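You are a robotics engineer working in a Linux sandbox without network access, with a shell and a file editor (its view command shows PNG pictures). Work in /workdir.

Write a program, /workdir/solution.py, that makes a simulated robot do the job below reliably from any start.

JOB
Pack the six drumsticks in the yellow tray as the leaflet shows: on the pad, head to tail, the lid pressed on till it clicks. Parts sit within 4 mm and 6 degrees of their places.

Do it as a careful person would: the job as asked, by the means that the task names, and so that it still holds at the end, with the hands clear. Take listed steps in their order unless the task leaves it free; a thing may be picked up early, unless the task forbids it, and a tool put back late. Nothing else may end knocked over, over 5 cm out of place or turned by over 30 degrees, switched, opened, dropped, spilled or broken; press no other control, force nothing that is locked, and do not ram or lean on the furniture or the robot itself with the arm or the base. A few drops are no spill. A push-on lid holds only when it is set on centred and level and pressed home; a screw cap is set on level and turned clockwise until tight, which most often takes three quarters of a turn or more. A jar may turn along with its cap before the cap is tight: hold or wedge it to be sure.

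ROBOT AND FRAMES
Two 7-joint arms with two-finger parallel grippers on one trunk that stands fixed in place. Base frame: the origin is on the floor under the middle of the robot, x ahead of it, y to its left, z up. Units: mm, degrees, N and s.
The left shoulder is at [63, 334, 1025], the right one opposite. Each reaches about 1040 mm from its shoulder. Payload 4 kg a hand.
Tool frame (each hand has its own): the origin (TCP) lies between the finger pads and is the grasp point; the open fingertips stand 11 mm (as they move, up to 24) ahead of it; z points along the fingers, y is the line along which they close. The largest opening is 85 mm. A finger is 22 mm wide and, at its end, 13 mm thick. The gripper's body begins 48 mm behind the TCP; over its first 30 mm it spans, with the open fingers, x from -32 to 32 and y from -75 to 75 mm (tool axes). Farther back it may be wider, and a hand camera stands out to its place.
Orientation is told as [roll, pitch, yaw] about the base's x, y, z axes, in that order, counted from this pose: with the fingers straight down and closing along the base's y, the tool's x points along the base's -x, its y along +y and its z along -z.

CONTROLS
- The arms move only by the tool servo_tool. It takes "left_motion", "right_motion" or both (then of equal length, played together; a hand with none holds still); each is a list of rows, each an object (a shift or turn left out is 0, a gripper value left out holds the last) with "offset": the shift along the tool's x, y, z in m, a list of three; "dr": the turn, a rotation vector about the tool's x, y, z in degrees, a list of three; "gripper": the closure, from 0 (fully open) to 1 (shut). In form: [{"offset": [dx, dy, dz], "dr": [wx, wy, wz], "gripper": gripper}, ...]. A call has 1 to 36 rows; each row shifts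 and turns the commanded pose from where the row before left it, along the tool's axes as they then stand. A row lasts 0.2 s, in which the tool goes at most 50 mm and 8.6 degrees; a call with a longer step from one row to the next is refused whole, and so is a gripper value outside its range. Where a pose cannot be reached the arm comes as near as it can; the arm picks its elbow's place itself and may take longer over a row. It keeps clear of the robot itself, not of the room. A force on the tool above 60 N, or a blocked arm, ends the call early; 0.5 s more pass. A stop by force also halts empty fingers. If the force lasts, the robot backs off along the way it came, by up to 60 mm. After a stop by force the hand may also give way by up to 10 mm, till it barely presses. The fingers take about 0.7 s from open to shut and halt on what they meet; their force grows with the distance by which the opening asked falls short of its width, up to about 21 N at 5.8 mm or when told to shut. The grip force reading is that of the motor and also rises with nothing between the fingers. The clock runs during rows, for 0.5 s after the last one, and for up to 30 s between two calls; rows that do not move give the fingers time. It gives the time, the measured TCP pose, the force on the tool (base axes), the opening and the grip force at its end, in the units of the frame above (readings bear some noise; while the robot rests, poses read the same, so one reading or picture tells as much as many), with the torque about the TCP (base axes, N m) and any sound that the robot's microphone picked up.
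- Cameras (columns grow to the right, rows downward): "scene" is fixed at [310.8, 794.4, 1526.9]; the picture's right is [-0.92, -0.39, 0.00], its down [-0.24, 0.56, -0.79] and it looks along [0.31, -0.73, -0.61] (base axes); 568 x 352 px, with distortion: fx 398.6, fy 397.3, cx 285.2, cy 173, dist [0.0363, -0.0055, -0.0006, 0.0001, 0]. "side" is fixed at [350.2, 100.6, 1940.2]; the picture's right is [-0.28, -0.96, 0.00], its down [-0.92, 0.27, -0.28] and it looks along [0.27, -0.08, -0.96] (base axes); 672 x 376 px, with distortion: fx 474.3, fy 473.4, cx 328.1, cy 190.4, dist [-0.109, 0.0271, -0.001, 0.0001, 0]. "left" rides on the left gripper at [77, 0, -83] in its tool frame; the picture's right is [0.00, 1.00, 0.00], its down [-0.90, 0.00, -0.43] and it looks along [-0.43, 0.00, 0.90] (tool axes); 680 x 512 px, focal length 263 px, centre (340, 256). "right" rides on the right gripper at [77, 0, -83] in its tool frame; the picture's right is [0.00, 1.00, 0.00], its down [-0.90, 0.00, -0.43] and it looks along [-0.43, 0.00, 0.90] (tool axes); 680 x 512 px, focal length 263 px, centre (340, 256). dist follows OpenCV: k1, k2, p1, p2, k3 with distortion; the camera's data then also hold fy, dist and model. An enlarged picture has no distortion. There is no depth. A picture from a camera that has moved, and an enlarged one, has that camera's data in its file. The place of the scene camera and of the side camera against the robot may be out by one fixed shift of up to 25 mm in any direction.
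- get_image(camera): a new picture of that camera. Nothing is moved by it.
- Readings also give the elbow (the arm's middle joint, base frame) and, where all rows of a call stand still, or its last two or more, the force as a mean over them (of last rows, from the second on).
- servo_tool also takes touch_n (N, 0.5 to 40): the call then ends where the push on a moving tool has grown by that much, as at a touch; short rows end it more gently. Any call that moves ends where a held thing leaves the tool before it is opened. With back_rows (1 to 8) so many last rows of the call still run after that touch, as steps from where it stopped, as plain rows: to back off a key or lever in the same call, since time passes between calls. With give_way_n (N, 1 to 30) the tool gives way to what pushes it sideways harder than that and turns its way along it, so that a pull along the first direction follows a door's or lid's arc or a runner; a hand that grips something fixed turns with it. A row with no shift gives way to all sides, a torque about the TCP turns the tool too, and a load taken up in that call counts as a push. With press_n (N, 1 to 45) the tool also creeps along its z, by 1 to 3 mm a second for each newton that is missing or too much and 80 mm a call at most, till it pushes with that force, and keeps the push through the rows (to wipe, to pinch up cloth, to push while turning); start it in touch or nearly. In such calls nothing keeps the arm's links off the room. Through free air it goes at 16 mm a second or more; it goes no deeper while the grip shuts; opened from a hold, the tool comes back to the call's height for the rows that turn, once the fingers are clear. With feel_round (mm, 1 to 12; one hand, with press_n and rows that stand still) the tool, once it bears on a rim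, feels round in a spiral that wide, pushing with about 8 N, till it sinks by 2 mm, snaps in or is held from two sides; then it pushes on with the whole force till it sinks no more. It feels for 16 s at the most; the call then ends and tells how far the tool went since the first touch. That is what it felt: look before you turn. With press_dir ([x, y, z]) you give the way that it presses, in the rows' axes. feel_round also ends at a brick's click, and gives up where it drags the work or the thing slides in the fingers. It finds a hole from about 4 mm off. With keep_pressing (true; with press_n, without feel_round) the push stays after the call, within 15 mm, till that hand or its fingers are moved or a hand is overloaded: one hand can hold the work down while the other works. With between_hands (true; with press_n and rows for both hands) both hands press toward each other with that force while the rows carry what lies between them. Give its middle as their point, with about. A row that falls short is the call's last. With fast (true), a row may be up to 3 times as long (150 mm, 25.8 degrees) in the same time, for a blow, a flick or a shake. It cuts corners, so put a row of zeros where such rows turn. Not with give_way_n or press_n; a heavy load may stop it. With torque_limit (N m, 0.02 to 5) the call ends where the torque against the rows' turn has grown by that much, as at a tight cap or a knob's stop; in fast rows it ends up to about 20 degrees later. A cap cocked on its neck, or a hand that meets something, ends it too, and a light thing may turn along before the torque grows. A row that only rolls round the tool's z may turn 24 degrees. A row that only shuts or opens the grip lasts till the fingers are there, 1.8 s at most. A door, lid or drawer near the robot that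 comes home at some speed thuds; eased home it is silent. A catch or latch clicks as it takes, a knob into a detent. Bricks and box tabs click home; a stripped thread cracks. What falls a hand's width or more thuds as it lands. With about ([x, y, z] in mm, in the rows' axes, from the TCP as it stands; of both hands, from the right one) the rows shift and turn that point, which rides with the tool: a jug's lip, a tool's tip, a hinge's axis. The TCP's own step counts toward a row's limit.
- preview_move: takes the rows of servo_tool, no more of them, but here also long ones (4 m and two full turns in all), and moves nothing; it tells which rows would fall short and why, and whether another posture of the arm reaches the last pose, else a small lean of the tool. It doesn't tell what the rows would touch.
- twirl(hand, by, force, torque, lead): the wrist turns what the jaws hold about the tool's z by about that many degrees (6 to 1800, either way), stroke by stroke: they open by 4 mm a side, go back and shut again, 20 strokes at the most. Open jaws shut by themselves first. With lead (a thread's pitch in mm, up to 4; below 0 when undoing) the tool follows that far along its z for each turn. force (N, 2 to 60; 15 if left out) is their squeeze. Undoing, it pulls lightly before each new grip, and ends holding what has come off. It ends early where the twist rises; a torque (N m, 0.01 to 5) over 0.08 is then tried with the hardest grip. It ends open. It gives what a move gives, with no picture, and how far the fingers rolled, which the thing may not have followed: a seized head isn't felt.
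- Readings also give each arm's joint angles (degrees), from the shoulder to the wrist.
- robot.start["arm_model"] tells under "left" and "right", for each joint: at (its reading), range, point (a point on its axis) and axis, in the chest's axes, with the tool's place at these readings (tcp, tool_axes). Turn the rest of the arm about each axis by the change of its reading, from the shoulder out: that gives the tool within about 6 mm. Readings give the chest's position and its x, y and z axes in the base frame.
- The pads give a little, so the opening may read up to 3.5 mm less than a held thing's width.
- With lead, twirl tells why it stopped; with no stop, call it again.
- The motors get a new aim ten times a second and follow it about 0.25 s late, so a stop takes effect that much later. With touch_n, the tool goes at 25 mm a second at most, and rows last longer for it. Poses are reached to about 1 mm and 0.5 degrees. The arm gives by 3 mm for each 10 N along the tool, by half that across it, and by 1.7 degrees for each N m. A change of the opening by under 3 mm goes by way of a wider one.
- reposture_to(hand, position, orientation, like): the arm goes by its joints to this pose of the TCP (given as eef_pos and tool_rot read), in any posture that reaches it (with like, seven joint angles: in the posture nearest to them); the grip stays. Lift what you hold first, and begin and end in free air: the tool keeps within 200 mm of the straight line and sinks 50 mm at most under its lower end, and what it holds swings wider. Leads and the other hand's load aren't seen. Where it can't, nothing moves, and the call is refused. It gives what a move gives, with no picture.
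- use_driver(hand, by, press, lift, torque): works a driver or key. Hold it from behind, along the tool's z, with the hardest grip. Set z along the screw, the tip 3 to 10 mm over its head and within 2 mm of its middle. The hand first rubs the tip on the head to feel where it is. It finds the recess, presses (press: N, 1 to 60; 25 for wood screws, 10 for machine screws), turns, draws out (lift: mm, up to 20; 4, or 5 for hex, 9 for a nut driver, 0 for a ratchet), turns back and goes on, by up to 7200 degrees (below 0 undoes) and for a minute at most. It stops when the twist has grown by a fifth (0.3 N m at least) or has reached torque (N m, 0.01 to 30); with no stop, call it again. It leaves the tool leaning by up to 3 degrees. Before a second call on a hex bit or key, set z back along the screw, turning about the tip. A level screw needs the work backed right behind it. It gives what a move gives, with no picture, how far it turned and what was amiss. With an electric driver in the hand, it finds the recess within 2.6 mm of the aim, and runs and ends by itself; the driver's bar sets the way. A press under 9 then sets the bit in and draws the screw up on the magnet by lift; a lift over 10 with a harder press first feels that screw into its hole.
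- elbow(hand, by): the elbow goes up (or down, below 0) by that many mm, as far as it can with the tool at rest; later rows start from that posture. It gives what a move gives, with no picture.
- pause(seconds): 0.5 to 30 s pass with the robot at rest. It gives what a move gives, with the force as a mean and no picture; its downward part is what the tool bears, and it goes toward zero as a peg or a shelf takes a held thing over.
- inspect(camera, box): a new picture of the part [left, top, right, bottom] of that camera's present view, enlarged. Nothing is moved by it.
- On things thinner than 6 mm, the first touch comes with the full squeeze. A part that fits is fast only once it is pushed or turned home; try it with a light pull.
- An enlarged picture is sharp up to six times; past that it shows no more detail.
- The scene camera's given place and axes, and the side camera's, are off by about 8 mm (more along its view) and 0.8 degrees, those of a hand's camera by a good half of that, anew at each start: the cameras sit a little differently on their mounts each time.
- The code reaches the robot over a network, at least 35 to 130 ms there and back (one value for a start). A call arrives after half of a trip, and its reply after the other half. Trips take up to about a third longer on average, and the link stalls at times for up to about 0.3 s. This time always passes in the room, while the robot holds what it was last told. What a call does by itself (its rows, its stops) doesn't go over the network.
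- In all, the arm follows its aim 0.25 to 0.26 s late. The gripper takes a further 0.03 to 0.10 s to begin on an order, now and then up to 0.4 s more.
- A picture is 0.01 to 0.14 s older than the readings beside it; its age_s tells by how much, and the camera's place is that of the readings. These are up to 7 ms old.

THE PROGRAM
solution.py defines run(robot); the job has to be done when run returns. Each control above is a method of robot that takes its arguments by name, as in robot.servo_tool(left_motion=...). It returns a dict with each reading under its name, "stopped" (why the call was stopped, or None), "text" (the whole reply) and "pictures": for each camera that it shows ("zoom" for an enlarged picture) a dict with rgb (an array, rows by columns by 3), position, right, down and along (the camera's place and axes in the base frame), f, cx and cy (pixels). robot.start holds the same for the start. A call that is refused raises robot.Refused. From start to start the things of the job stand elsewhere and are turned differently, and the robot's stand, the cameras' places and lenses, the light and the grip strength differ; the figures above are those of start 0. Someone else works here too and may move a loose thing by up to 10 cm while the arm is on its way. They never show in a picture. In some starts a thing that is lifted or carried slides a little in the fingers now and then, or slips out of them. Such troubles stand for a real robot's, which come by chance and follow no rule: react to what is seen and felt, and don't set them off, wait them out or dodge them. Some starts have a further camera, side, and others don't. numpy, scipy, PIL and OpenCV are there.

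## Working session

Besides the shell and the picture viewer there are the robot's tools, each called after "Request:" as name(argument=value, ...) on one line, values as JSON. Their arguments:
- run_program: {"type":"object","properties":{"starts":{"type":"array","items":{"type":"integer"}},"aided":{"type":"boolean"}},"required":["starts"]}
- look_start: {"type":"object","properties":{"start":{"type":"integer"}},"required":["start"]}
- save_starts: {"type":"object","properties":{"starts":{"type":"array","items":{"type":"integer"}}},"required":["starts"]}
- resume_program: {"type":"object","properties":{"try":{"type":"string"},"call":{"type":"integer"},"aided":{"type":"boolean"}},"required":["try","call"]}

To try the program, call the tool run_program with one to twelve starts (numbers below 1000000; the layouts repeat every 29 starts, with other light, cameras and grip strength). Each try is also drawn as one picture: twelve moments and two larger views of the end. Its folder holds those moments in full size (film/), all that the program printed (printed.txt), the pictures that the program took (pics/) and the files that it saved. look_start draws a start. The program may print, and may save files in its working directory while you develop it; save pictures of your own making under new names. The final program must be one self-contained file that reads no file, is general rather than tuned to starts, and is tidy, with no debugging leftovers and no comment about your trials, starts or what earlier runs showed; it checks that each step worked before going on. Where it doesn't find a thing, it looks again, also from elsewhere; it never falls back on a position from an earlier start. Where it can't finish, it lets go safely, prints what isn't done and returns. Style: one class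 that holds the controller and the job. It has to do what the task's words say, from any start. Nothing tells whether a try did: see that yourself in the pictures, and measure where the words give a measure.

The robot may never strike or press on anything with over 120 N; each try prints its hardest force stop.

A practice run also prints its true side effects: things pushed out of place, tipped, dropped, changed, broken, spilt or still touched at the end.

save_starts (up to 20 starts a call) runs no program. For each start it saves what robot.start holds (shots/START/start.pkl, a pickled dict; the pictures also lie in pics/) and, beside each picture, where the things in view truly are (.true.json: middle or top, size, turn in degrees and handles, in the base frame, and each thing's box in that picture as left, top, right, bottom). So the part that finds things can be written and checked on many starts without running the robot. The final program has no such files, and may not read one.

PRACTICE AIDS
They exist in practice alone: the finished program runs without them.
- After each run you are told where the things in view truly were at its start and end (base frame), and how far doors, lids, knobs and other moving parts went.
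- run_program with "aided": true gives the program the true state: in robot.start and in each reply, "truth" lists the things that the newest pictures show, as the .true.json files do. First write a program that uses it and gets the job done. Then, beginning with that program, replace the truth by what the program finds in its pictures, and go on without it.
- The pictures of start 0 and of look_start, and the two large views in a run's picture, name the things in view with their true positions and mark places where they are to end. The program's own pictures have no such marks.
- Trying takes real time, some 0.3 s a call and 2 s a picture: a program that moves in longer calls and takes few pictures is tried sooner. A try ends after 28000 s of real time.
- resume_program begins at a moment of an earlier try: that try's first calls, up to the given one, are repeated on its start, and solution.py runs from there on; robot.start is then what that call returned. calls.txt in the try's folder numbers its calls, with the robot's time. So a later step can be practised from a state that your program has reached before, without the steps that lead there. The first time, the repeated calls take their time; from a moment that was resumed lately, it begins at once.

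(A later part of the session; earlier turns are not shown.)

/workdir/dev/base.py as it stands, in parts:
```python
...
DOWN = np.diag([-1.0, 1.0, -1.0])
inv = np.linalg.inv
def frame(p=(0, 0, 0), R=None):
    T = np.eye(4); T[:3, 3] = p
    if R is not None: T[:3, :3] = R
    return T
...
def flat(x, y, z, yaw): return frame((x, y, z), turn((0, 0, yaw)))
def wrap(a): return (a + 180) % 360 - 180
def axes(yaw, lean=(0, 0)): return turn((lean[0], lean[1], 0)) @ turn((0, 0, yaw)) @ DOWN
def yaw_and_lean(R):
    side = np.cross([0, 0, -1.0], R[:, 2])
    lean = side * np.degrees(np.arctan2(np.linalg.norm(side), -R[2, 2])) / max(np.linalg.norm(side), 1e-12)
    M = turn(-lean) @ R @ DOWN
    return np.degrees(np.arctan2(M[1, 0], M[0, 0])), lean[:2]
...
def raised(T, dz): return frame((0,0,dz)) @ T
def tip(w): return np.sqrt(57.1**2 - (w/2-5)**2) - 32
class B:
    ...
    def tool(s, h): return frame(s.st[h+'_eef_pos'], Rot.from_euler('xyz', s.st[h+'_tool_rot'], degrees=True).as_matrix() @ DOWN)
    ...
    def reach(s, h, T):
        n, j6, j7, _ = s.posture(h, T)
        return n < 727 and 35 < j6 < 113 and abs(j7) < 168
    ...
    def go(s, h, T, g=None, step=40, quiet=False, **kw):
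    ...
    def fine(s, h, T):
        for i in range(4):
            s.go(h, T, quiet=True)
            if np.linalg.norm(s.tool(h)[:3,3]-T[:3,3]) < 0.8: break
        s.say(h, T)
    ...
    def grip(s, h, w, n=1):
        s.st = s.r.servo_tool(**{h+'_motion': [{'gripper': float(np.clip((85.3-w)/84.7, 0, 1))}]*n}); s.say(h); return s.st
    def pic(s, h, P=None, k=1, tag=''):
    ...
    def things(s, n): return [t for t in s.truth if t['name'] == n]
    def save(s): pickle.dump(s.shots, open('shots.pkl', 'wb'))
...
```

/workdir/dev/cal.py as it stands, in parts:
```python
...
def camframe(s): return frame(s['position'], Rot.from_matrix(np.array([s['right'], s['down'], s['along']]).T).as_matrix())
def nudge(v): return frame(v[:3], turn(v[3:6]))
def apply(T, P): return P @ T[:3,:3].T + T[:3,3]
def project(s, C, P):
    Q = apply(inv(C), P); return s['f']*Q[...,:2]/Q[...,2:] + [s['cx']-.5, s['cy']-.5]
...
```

```bash
cd /workdir; cat > dev/shape.py <<'EOF'
from cal import *
from scipy.interpolate import PchipInterpolator
np.set_printoptions(suppress=True,precision=1,linewidth=220)
# outline from the leaflet
o=cv2.GaussianBlur(cv2.cvtColor(cv2.imread('/workdir/view/leaf_raw.png'),cv2.COLOR_BGR2GRAY).astype(np.float32),(0,0),1)
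XS=np.array([-62.5,-61.5,-59,-55,-49,-42,-34,-25,-15,-5,5,15,25,35,43,49,54,58,61,62.5])
A0=np.array([0,6.3,11.6,16.2,20.2,22.3,23,22.3,19.9,16.6,13.4,10.9,8.7,8.0,8.5,10,12,11.2,7,0])
Y0=np.zeros(len(XS))
Z0=np.interp(XS,[-62.5,-34,-10,30,62.5],[18,18,17,12,10]); B0=A0*np.interp(XS,[-62,0,35,54],[.78,.78,.9,.8])
ST=-62.5*np.cos(np.linspace(0,np.pi,61)); AN=np.linspace(0,2*np.pi,33)
def mesh(a,b,y,z):
    th=np.arccos(-XS/62.5); t=np.linspace(0,np.pi,61)[1:-1]
    f=lambda v:PchipInterpolator(th,v)(t)[:,None]
    V=np.stack([ST[1:-1,None]+0*AN,f(y)+f(a)*np.cos(AN),f(z)+f(b)*np.sin(AN)],-1)
    du=np.gradient(V,axis=0); dv=np.stack([0*V[...,0],-f(a)*np.sin(AN),f(b)*np.cos(AN)],-1)
    N=np.cross(dv,du); return V,N/np.linalg.norm(N,axis=-1,keepdims=True)
def rimidx(V,N,eye):
    g=(N*(V-eye)).sum(-1); out=[]
    i,j=np.nonzero(g[:,:-1]*g[:,1:]<0); out.append(np.c_[i,j+g[i,j]/(g[i,j]-g[i,j+1])])
    i,j=np.nonzero(g[:-1]*g[1:]<0); out.append(np.c_[i+g[i,j]/(g[i,j]-g[i+1,j]),j])
    return np.concatenate(out)
def at(V,I): return np.stack([map_coordinates(V[...,k],I.T,order=1) for k in range(3)],-1)
S=[s for s in pickle.load(open('/workdir/runs/007_start0/shots.pkl','rb')) if s['tag']=='leg']
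dl=np.array([-2.58,-2.35,10.83,-0.06,-0.29,0.43])
n=len(XS)
def unpack(x):
    a=A0.copy();b=B0.copy();a[1:-1]+=x[4:n+2];b[1:-1]+=x[n+2:2*n]
    return a,b,Y0+x[2*n:3*n],Z0+x[3*n:4*n]
x=np.r_[576,-207,844,7,np.zeros(4*n-4),np.zeros(3*len(S))]
cams=lambda x:[camframe(s)@nudge(dl+np.r_[x[4*n+3*k:4*n+3*k+3],0,0,0]) for k,s in enumerate(S)]
for rng in (22,14,8,5,4):
    V,N=mesh(*unpack(x)); T=flat(*x[:4]); E=[]
    for s,C in zip(S,cams(x)):
        I=rimidx(V,N,(inv(T)@C)[:3,3]); P=apply(T,at(V,I)); u=project(s,C,P); nn=project(s,C,P+at(N,I)@T[:3,:3].T*.1)-u; nn/=np.linalg.norm(nn,axis=1)[:,None]
        F=cv2.GaussianBlur(s['rgb'].astype(np.float32),(0,0),1)
        k=np.arange(-rng,rng+.01,.25); X=u[:,None]+k[None,:,None]*nn[:,None]
        v=np.stack([map_coordinates(F[...,c],[X[...,1],X[...,0]],order=1,mode='nearest') for c in range(3)],-1)
        dd=v[:,:-4]-v[:,4:]; d=np.linalg.norm(dd,axis=-1)+2*(dd[...,0]-dd[...,2]); j=d.argmax(1); i=np.arange(len(j))
        ok=(j>0)&(j<d.shape[1]-1)&(d[i,j]>7)&(X.min((1,2))>2)&(X[...,0].max(1)<678)&(X[...,1].max(1)<510)
        E.append((I[ok],(u+k[2:-2][j][:,None]*nn)[ok],nn[ok]))
    def res(x):
        a,b,y,z=unpack(x); V,N=mesh(a,b,y,z); T=flat(*x[:4])
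        r=[((project(s,C,apply(T,at(V,I)))-e)*nn).sum(1) for s,C,(I,e,nn) in zip(S,cams(x),E)]
        return np.r_[np.concatenate(r),(x[2]-844)*100,x[4:n+2]*1.0,np.diff(x[n+2:2*n])*1.5,np.diff(y,2)*4,y*.7,y[-3:]*5,y[:3]*5,np.diff(np.diff(z)/np.diff(XS))*25,x[4*n:]*6]
    o_=least_squares(res,x,loss='soft_l1',f_scale=.7); x=o_.x; print(rng,np.median(np.abs(o_.fun)),x[:4])
a,b,y,z=unpack(x)
for nm,v in zip('x a b y z bot top'.split(),(XS,a,b,y,z,z-b,z+b)): print(nm,np.round(v,1).tolist())
print(x[4*n:])
V,N=mesh(a,b,y,z); T=flat(*x[:4]); ims=[]
for s,C,(I,e,nn) in zip(S,cams(x),E):
    im=s['rgb'][...,::-1].copy()
    for p in project(s,C,apply(T,at(V,rimidx(V,N,(inv(T)@C)[:3,3])))): cv2.circle(im,tuple(np.round(p).astype(int)),1,(0,255,0),-1)
    ims.append(im)
cv2.imwrite('/workdir/view/a.png',np.vstack([np.hstack(ims[:3]),np.hstack(ims[3:])]))
w=a*b; print('com',np.trapezoid(w*XS,XS)/np.trapezoid(w,XS), np.pi*np.trapezoid(w,XS))
EOF
cd dev; time python3 shape.py
```

```text
22 0.41306008566509 [ 575.1 -206.8  844.     6.5]
14 0.3591417300783949 [ 575.1 -206.9  844.     6.6]
8 0.34483985536145445 [ 575.1 -206.9  844.     6.6]
5 0.30546336784123546 [ 575.1 -206.9  844.     6.6]
4 0.30444465862022496 [ 575.1 -206.8  844.     6.6]
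x [-62.5, -61.5, -59.0, -55.0, -49.0, -42.0, -34.0, -25.0, -15.0, -5.0, 5.0, 15.0, 25.0, 35.0, 43.0, 49.0, 54.0, 58.0, 61.0, 62.5]
a [0.0, 7.2, 12.2, 16.1, 19.9, 22.3, 22.9, 22.4, 20.4, 17.2, 14.1, 11.5, 9.2, 8.0, 8.5, 10.0, 12.1, 11.1, 8.6, 0.0]
b [0.0, 6.8, 10.8, 14.4, 16.8, 17.5, 17.5, 17.7, 16.1, 14.1, 11.8, 9.9, 8.4, 7.6, 7.8, 8.4, 9.7, 8.6, 6.4, 0.0]
y [-0.0, 0.0, 0.0, -0.0, -0.2, -0.5, -0.8, -0.8, -0.5, -0.2, 0.0, 0.1, 0.1, 0.0, 0.0, 0.1, 0.0, 0.0, 0.0, -0.0]
z [18.1, 18.1, 18.1, 18.2, 18.2, 18.5, 18.9, 19.1, 17.8, 16.1, 14.6, 13.3, 12.1, 11.4, 11.0, 10.6, 10.3, 10.0, 9.8, 9.7]
bot [18.1, 11.3, 7.4, 3.8, 1.4, 1.0, 1.4, 1.4, 1.6, 2.0, 2.8, 3.4, 3.8, 3.8, 3.2, 2.2, 0.6, 1.4, 3.4, 9.7]
top [18.1, 24.9, 28.9, 32.6, 34.9, 36.0, 36.3, 36.7, 33.9, 30.2, 26.4, 23.2, 20.5, 19.0, 18.8, 19.1, 19.9, 18.6, 16.2, 9.7]
[ 0.2  0.1  0.   0.1  0.   0.5  0.1  0.3  0.5  0.3  0.2  0.2  0.4  0.3 -0.   0.2  0.   0. ]
com -16.849097697565977 80558.22985991793
real	0m40.437s
user	0m48.045s
sys	0m0.328s
```

View /workdir/view/a.png

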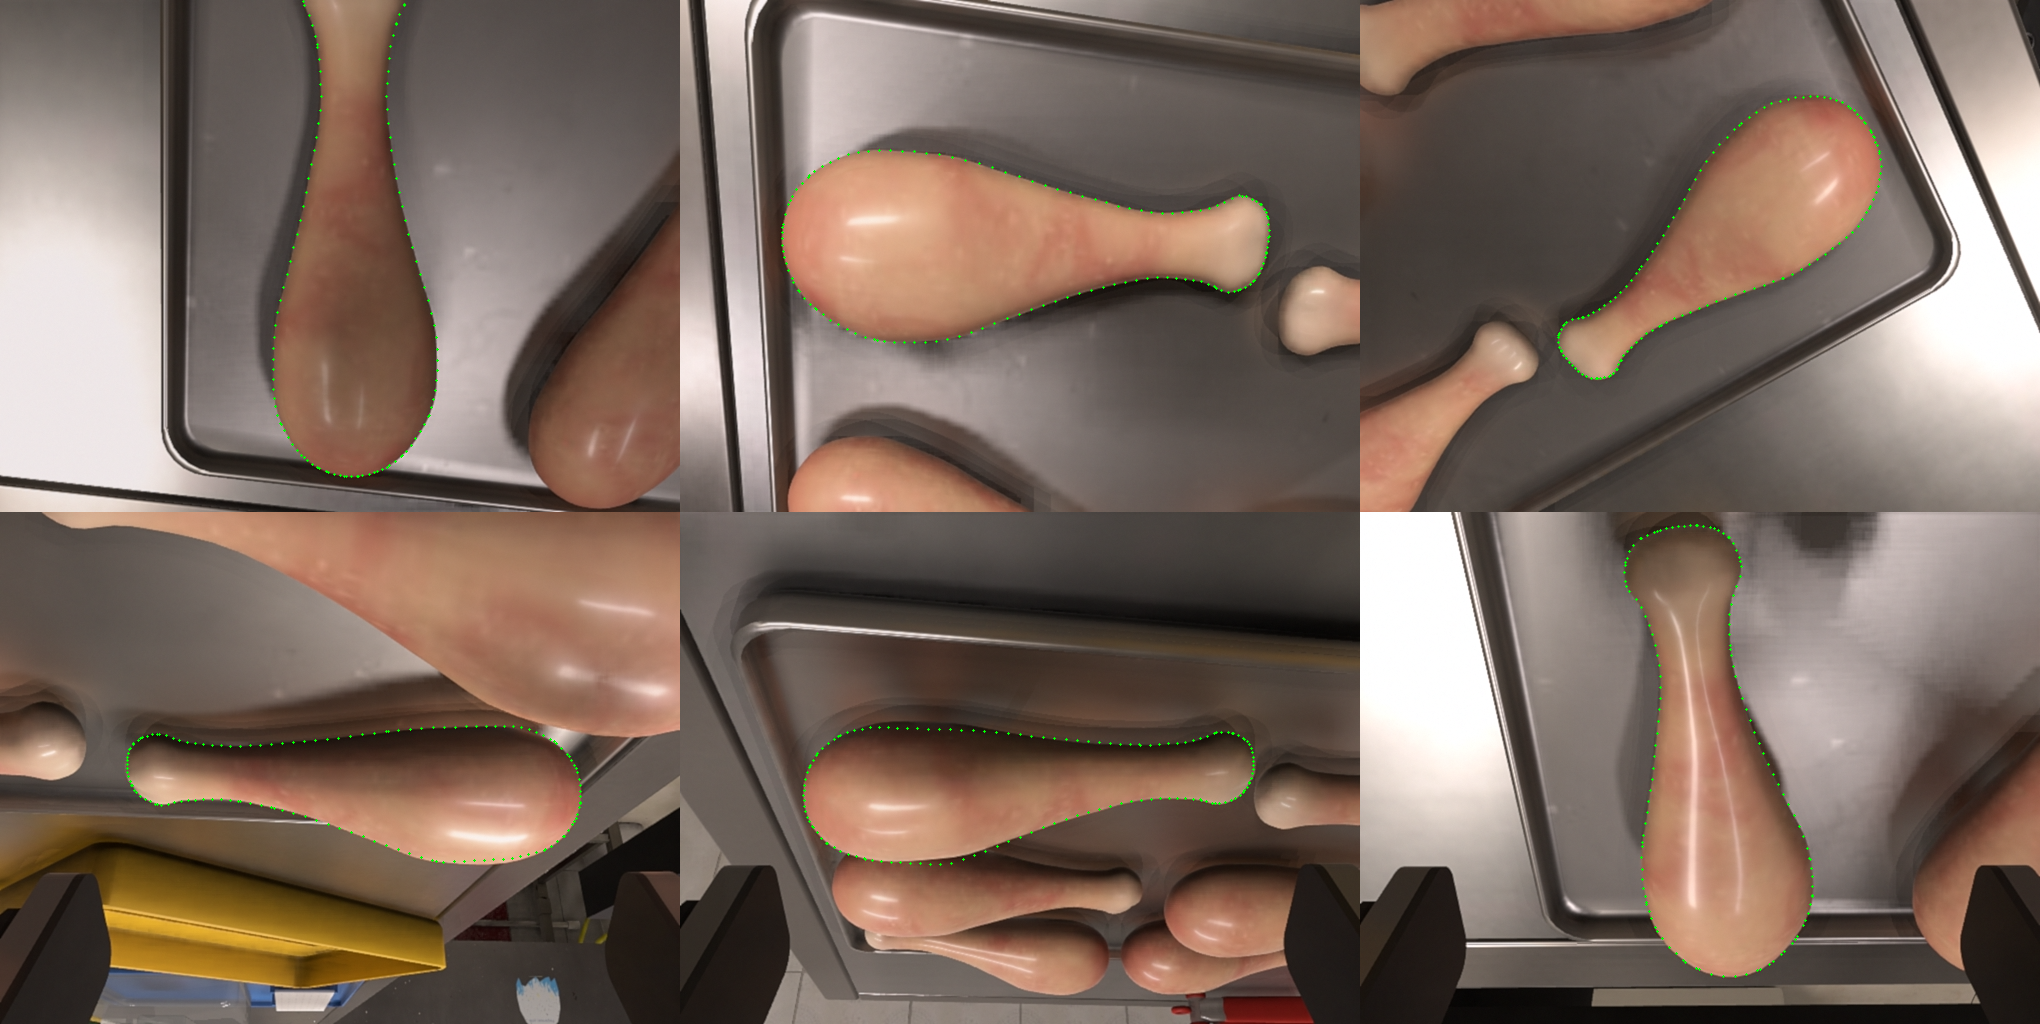

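```bash
cd /workdir; cat > dev/aided.py <<'EOF'
HAND_PTS = np.array([(x,y,z) for x,ys,z in ((98,(-22,22),-70),(98,(-22,22),-105),(60,(-22,22),-60),(32,(-75,75),-48),(-32,(-75,75),-48),(80,(-48,48),-170),(-45,(0,),-170)) for y in ys], float)
def clear(T, xl):
    P = HAND_PTS @ T[:3,:3].T + T[:3,3]
    return (P[:,0] < xl + (P[:,2]-840)*0.5 - 10).all() and (P[:,2] > 885).all()
def grasp(flip, pitch, roll, contact, width, bite):
    R = axes(flip, (roll, -pitch))
    low = np.sign(R[2,0]) * min(abs(pitch)/3, 6)
    return frame(np.array(contact) - R[:,2]*(tip(width)-bite) + R[:,0]*low, R)
def plan(b, A, goals, contact, width, bite, xl, lift=55):
    best = None
    for h in ('left','right'):
        for flip in (0,180):
            for pitch in range(-35,36,5):
                for roll in (0,-5,5,-10,10):
                    cost = abs(pitch)+3*abs(roll)+0.1*flip/180
                    if best and cost >= best[0]: continue
                    G = grasp(flip,pitch,roll,contact,width,bite)
                    if not all(b.reach(h,raised(A@G,d)) and clear(raised(A@G,d),xl) for d in (0,lift)): continue
                    for Bp in goals:
                        if all(b.reach(h,raised(Bp@G,d)) and clear(raised(Bp@G,d),xl) for d in (0,lift)):
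                            best = (cost,h,G,Bp,(flip,pitch,roll)); break
    return best
def tp(t): return flat(t['centre'][0],t['centre'][1],t['foot_top_z'][0],t['yaw'])
def park(b,h):
    s = 1 if h=='left' else -1
    T = b.tool(h); yaw,_ = yaw_and_lean(T[:3,:3])
    P = frame((430,s*380,1050), axes(yaw))
    if not b.reach(h,P): P = frame((430,s*380,1050), axes(s*60))
    if np.linalg.norm(P[:3,3]-T[:3,3])>30: b.go(h,P)
def report(b, tray):
    for t in b.truth:
        if t['name'] in ('chicken drumstick','white soaker pad','clear pack lid','yellow meat tray'):
            q = inv(tray) @ np.r_[t['centre'],1]
            if abs(q[0])<130 and abs(q[1])<80: print('      ', t['name'], np.round(q[:3],1), round(wrap(t['yaw']-yaw_and_lean(tray[:3,:3]@DOWN)[0])), t['tilt'], t['foot_top_z'])
def run(robot):
    b = B(robot); t0 = time.time(); xl = 785
    tray = tp(b.things('yellow meat tray')[0]); legs = [tp(t) for t in b.things('chicken drumstick')]
    pad = tp(b.things('white soaker pad')[0]); lid = tp(b.things('clear pack lid')[0])
    def carry(name, A, pl, width, opening, drop, rel):
        cost,h,G,Bp,info = pl; print('==',name,h,info)
        park(b,'left' if h=='right' else 'right')
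        b.go(h, raised(A@G,55), g=(85.3-opening)/84.7); b.pic(h,tag=name+' hover')
        b.go(h, raised(A@G,10), quiet=True); b.fine(h, A@G); b.grip(h,0); b.pic(h,tag=name+' gripped')
        b.go(h, raised(A@G,55), step=15); b.pic(h,tag=name+' lifted')
        b.go(h, raised(Bp@G,55), step=30); b.pic(h,tag=name+' over'); report(b,tray)
        b.go(h, raised(Bp@G,drop+8), step=10, quiet=True)
        if name=='lid':
            b.fine(h, raised(Bp@G,drop+5)); b.pic(h,tag=name+' low')
            b.go(h, raised(Bp@G,-12), step=1, touch_n=4); print(b.st['text'][:300]); b.pic(h,tag=name+' touch'); report(b,tray)
            for i in range(6):
                b.go(h, raised(b.tool(h),-2), step=1)
                print([l for l in b.st['text'].split('\n') if not l.startswith(('left','right','chest','time'))])
                if b.st[h+'_ft_force'][2]>35: break
            b.pic(h,tag=name+' pressed'); report(b,tray)
        else:
            b.fine(h, raised(Bp@G,drop)); b.pic(h,tag=name+' low'); report(b,tray)
        b.grip(h,width+rel); print([l for l in b.st['text'].split('\n') if not l.startswith(('left','right','chest','time'))])
        b.go(h, raised(Bp@G,55), step=15); b.pic(h,tag=name+' placed'); report(b,tray); b.save()
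    carry('pad', pad, plan(b,pad,[tray@flat(0,0,4,y) for y in (0,180)],(0,0,1.5),56,3,xl),56,76,5.5,7)
    for k in (0,2,4,1,3,5):
        goal = tray @ flat((k-2.5)*36.6, -2 if k%2==0 else 2, 7, 90 if k%2==0 else -90)
        pls = [(plan(b,A,[goal],(-31,0,17.5),46,4,xl),j) for j,A in enumerate(legs)]
        pl,j = min([p for p in pls if p[0]], key=lambda p:p[0][0])
        carry('leg%d'%k, legs.pop(j), pl, 46, 66, {0:11.5,2:1,4:1,1:8,3:8,5:11.5}[k], 6)
    carry('lid', lid, plan(b,lid,[tray@flat(0,0,24,y) for y in (0,180)],(0,0,40),46,5,xl,45),46,70,8,14)
    print('real',time.time()-t0)
EOF
cat dev/base.py dev/aided.py > solution.py
```

```text
(no output)
```

Request:
run_program(starts=[0,4], aided=true)

```text
start 0: the program ran to its end; ended at 203 s after 166 calls; force stops 0; side effects: none; picture: runs/008_start0/film.png
truly, at the start (base frame, mm): yellow meat tray middle [617.0, 26.0, 855.0], turned -38.0 degrees; white soaker pad middle [554.0, 358.0, 859.0], turned -88.0 degrees; chicken drumstick middle [576.0, -207.0, 862.0], turned 7.0 degrees; chicken drumstick middle [574.0, -295.0, 862.0], turned -12.0 degrees; chicken drumstick middle [578.0, -382.0, 862.0], turned 176.0 degrees; chicken drumstick middle [710.0, -209.0, 862.0], turned -174.0 degrees; chicken drumstick middle [708.0, -297.0, 862.0], turned 9.0 degrees; chicken drumstick middle [709.0, -384.0, 862.0], turned -6.0 degrees; clear pack lid middle [689.0, 363.0, 867.0], turned -88.0 degrees; steel chicken tray middle [642.0, -295.0, 846.0], turned -90.0 degrees
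truly, at the end (base frame, mm): yellow meat tray middle [617.0, 26.0, 855.0], turned -38.0 degrees; white soaker pad middle [617.0, 26.0, 845.0], turned 142.0 degrees; chicken drumstick middle [660.0, -9.0, 865.0], turned 52.0 degrees; chicken drumstick middle [543.0, 80.0, 865.0], turned 53.0 degrees; chicken drumstick middle [601.0, 35.0, 865.0], turned 53.0 degrees; chicken drumstick middle [692.0, -29.0, 865.0], turned -128.0 degrees; chicken drumstick middle [576.0, 62.0, 865.0], turned -128.0 degrees; chicken drumstick middle [634.0, 18.0, 865.0], turned -128.0 degrees; clear pack lid middle [617.0, 25.0, 888.0], turned 142.0 degrees; drumstick pack leaflet middle [882.0, -10.0, 973.0], turned -90.0 degrees; steel chicken tray middle [642.0, -295.0, 846.0], turned -90.0 degrees; blue parts tray middle [639.0, 361.0, 849.0], turned -88.0 degrees
mstick [-55.9   3.3  25. ] -90 0 [847.0, 883.0]
       chicken drumstick [16.9  4.3 25. ] -90 0 [847.0, 883.0]
       clear pack lid [-1.4  0.2 48. ] -180 0 [864.0, 911.0]
l [616.6, 26.3, 921.8] [-0.1, 0.1, 142.0] err [ 0.3 -0.4  1.9] F [-2.2, 1.6, 3.7] w 46.0 20.9 J567 [-17.8, 80.3, 18.6] [666.  79.   9.]   t 194.1
[]
l [616.6, 26.0, 921.9] [-0.1, 0.1, 142.0] err [ 0.  -0.3  2.1] F [-3.0, 2.8, 4.4] w 46.0 20.9 J567 [-17.8, 80.3, 18.5] [666.  79.   9.]   t 195.2
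[]
l [616.8, 25.9, 921.8] [0.0, 0.1, 142.0] err [ 0.2 -0.1  1.9] F [-2.5, 1.2, 8.0] w 46.0 20.6 J567 [-17.8, 80.3, 18.5] [667.  79.   9.]   t 196.2
[]
l [616.8, 25.8, 921.7] [-0.1, 0.2, 142.0] err [ 0.  -0.1  1.9] F [-1.4, 2.4, 10.4] w 46.0 20.9 J567 [-17.8, 80.0, 18.6] [666.  79.   9.]   t 197.2
[]
l [616.8, 25.6, 921.7] [-0.1, 0.3, 142.0] err [ 0.  -0.2  2. ] F [-1.1, 1.0, 10.9] w 46.0 20.6 J567 [-17.8, 79.9, 18.6] [666.  78.   9.]   t 198.2
[]
l [616.7, 25.5, 921.6] [-0.1, 0.6, 142.0] err [-0.1 -0.1  1.9] F [-0.1, 1.1, 14.2] w 46.0 20.0 J567 [-17.8, 79.2, 18.7] [664.  78.   9.]   t 199.2
[]
       yellow meat tray [-0.  0. 15.] 0 0 [840.0, 870.0]
       white soaker pad [-0.  0.  5.] -180 0 [844.0, 847.0]
       chicken drumstick [55.4 -1.1 25. ] 90 0 [847.0, 883.0]
       chicken drumstick [-91.6  -3.   25. ] 91 0 [847.0, 883.0]
       chicken drumstick [-18.1  -2.8  25. ] 91 0 [847.0, 883.0]
       chicken drumstick [93.   2.8 25. ] -90 0 [847.0, 883.0]
       chicken drumstick [-55.3   2.5  25. ] -90 0 [847.0, 883.0]
       chicken drumstick [18.3  4.2 25. ] -90 0 [847.0, 883.0]
       clear pack lid [ 0.6 -0.8 47. ] -180 0 [864.0, 911.0]
l [616.8, 25.6, 921.8] [-0.1, 0.6, 142.0] err None F [0.5, -0.1, 0.3] w 60.0 0.0 J567 [-17.7, 79.3, 18.6] [664.  78.   9.]   t 201.2
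[]
l [616.8, 24.3, 963.8] [-0.4, -0.6, 142.0] err [ -0.2  -1.7 -12.4] F [1.0, 0.4, -0.2] w 60.0 0.1 J567 [-16.8, 88.2, 16.9] [685.  87.   9.]   t 202.9
       yellow meat tray [-0.  0. 15.] 0 0 [840.0, 870.0]
       white soaker pad [-0.  0.  5.] -180 0 [844.0, 847.0]
       chicken drumstick [55.4 -1.1 25. ] 90 0 [847.0, 883.0]
       chicken drumstick [-91.6  -3.   25. ] 91 0 [847.0, 883.0]
       chicken drumstick [-18.1  -2.8  25. ] 91 0 [847.0, 883.0]
       chicken drumstick [93.   2.8 25. ] -90 0 [847.0, 883.0]
       chicken drumstick [-54.5   3.1  25. ] -90 0 [847.0, 883.0]
       chicken drumstick [18.3  4.2 25. ] -90 0 [847.0, 883.0]
       clear pack lid [ 0.6 -0.8 48. ] -180 0 [864.0, 911.0]
real 433.3549134731293

start 4: the program ran to its end; ended at 180 s after 149 calls; force stops 0; side effects: none; picture: runs/008_start4/film.png
truly, at the start (base frame, mm): yellow meat tray middle [573.0, -17.0, 855.0], turned -91.0 degrees; white soaker pad middle [553.0, 313.0, 859.0], turned -88.0 degrees; chicken drumstick middle [576.0, -207.0, 862.0], turned 7.0 degrees; chicken drumstick middle [574.0, -295.0, 862.0], turned -12.0 degrees; chicken drumstick middle [578.0, -382.0, 862.0], turned 176.0 degrees; chicken drumstick middle [710.0, -209.0, 862.0], turned -174.0 degrees; chicken drumstick middle [708.0, -297.0, 862.0], turned 9.0 degrees; chicken drumstick middle [709.0, -384.0, 862.0], turned -6.0 degrees; clear pack lid middle [687.0, 317.0, 867.0], turned -88.0 degrees; steel chicken tray middle [642.0, -295.0, 846.0], turned -90.0 degrees; blue parts tray middle [637.0, 316.0, 849.0], turned -88.0 degrees
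truly, at the end (base frame, mm): yellow meat tray middle [574.0, -17.0, 855.0], turned -91.0 degrees; white soaker pad middle [545.0, 314.0, 859.0], turned -86.0 degrees; chicken drumstick middle [570.0, -72.0, 865.0], turned -2.0 degrees; chicken drumstick middle [572.0, 75.0, 865.0], turned -1.0 degrees; chicken drumstick middle [572.0, 2.0, 865.0], turned -1.0 degrees; chicken drumstick middle [576.0, -108.0, 865.0], turned 178.0 degrees; chicken drumstick middle [577.0, 38.0, 865.0], turned 178.0 degrees; chicken drumstick middle [576.0, -35.0, 865.0], turned 179.0 degrees; clear pack lid middle [574.0, -17.0, 888.0], turned -91.0 degrees; drumstick pack leaflet middle [883.0, -19.0, 973.0], turned -90.0 degrees; steel chicken tray middle [642.0, -295.0, 846.0], turned -90.0 degrees; blue parts tray middle [637.0, 316.0, 849.0], turned -88.0 degrees
.0]
       chicken drumstick [90.9  4.6 25. ] -91 0 [847.0, 883.0]
       chicken drumstick [-55.1   3.   25. ] -91 0 [847.0, 883.0]
       chicken drumstick [18.   2.3 25. ] -90 0 [847.0, 883.0]
       clear pack lid [ 0. -0. 48.] 0 0 [864.0, 911.0]
l [573.7, -16.8, 921.1] [0.0, 0.1, -90.9] err [0. 0. 2.] F [-0.5, 0.9, 3.3] w 46.0 31.0 J567 [-20.8, 78.5, -111.5] [ 653.   76. -123.]   t 172.1
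[]
l [573.8, -16.9, 921.0] [0.0, 0.1, -91.0] err [ 0.1 -0.1  1.9] F [-0.4, 0.2, 5.9] w 46.0 31.1 J567 [-20.8, 78.5, -111.5] [ 653.   76. -123.]   t 173.1
[]
l [573.9, -16.9, 920.9] [0.1, 0.1, -91.0] err [0.1 0.  1.9] F [-1.3, 1.2, 8.1] w 46.0 30.6 J567 [-20.8, 78.5, -111.5] [ 653.   76. -123.]   t 174.1
[]
l [574.1, -17.0, 920.9] [0.1, 0.1, -91.0] err [ 0.2 -0.1  2. ] F [-2.0, 1.5, 10.6] w 46.0 31.2 J567 [-20.8, 78.5, -111.5] [ 653.   76. -123.]   t 175.1
[]
l [574.1, -17.4, 920.8] [0.1, 0.0, -91.0] err [ 0.  -0.4  1.9] F [-2.5, 2.0, 13.5] w 46.0 30.4 J567 [-20.8, 78.5, -111.4] [ 653.   76. -123.]   t 176.1
[]
l [574.2, -17.4, 920.7] [0.2, 0.0, -91.0] err [0.1 0.  1.9] F [-1.8, 1.3, 16.2] w 46.0 30.5 J567 [-20.8, 78.3, -111.4] [ 653.   76. -123.]   t 177.0
[]
       yellow meat tray [-0.  1. 15.] 0 0 [840.0, 870.0]
       chicken drumstick [55. -2. 25.] 89 0 [847.0, 883.0]
       chicken drumstick [-92.   -2.6  25. ] 90 0 [847.0, 883.0]
       chicken drumstick [-19.   -1.3  25. ] 90 0 [847.0, 883.0]
       chicken drumstick [90.9  4.6 25. ] -91 0 [847.0, 883.0]
       chicken drumstick [-55.1   3.   25. ] -91 0 [847.0, 883.0]
       chicken drumstick [17.9  3.3 25. ] -90 0 [847.0, 883.0]
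       clear pack lid [-0.  1. 47.] 0 0 [864.0, 911.0]
l [574.2, -17.4, 920.6] [0.1, 0.0, -90.9] err None F [0.7, 0.1, -0.7] w 60.1 0.1 J567 [-20.8, 78.4, -111.5] [ 653.   76. -123.]  {'heard': 'snap'} t 178.5
['heard: snap']
l [572.7, -16.3, 964.8] [0.2, 0.0, -90.9] err [ -0.3   0.7 -11.4] F [-0.4, 0.4, -0.4] w 60.1 0.1 J567 [-20.0, 84.6, -112.5] [ 666.   83. -123.]   t 180.1
       yellow meat tray [-0.  1. 15.] 0 0 [840.0, 870.0]
       chicken drumstick [55. -2. 25.] 89 0 [847.0, 883.0]
       chicken drumstick [-92.   -2.6  25. ] 90 0 [847.0, 883.0]
       chicken drumstick [-19.   -1.3  25. ] 90 0 [847.0, 883.0]
       chicken drumstick [90.9  4.6 25. ] -91 0 [847.0, 883.0]
       chicken drumstick [-55.1   3.   25. ] -91 0 [847.0, 883.0]
       chicken drumstick [17.9  3.3 25. ] -90 0 [847.0, 883.0]
       clear pack lid [-0.  1. 48.] 0 0 [864.0, 911.0]
real 379.4198067188263
```

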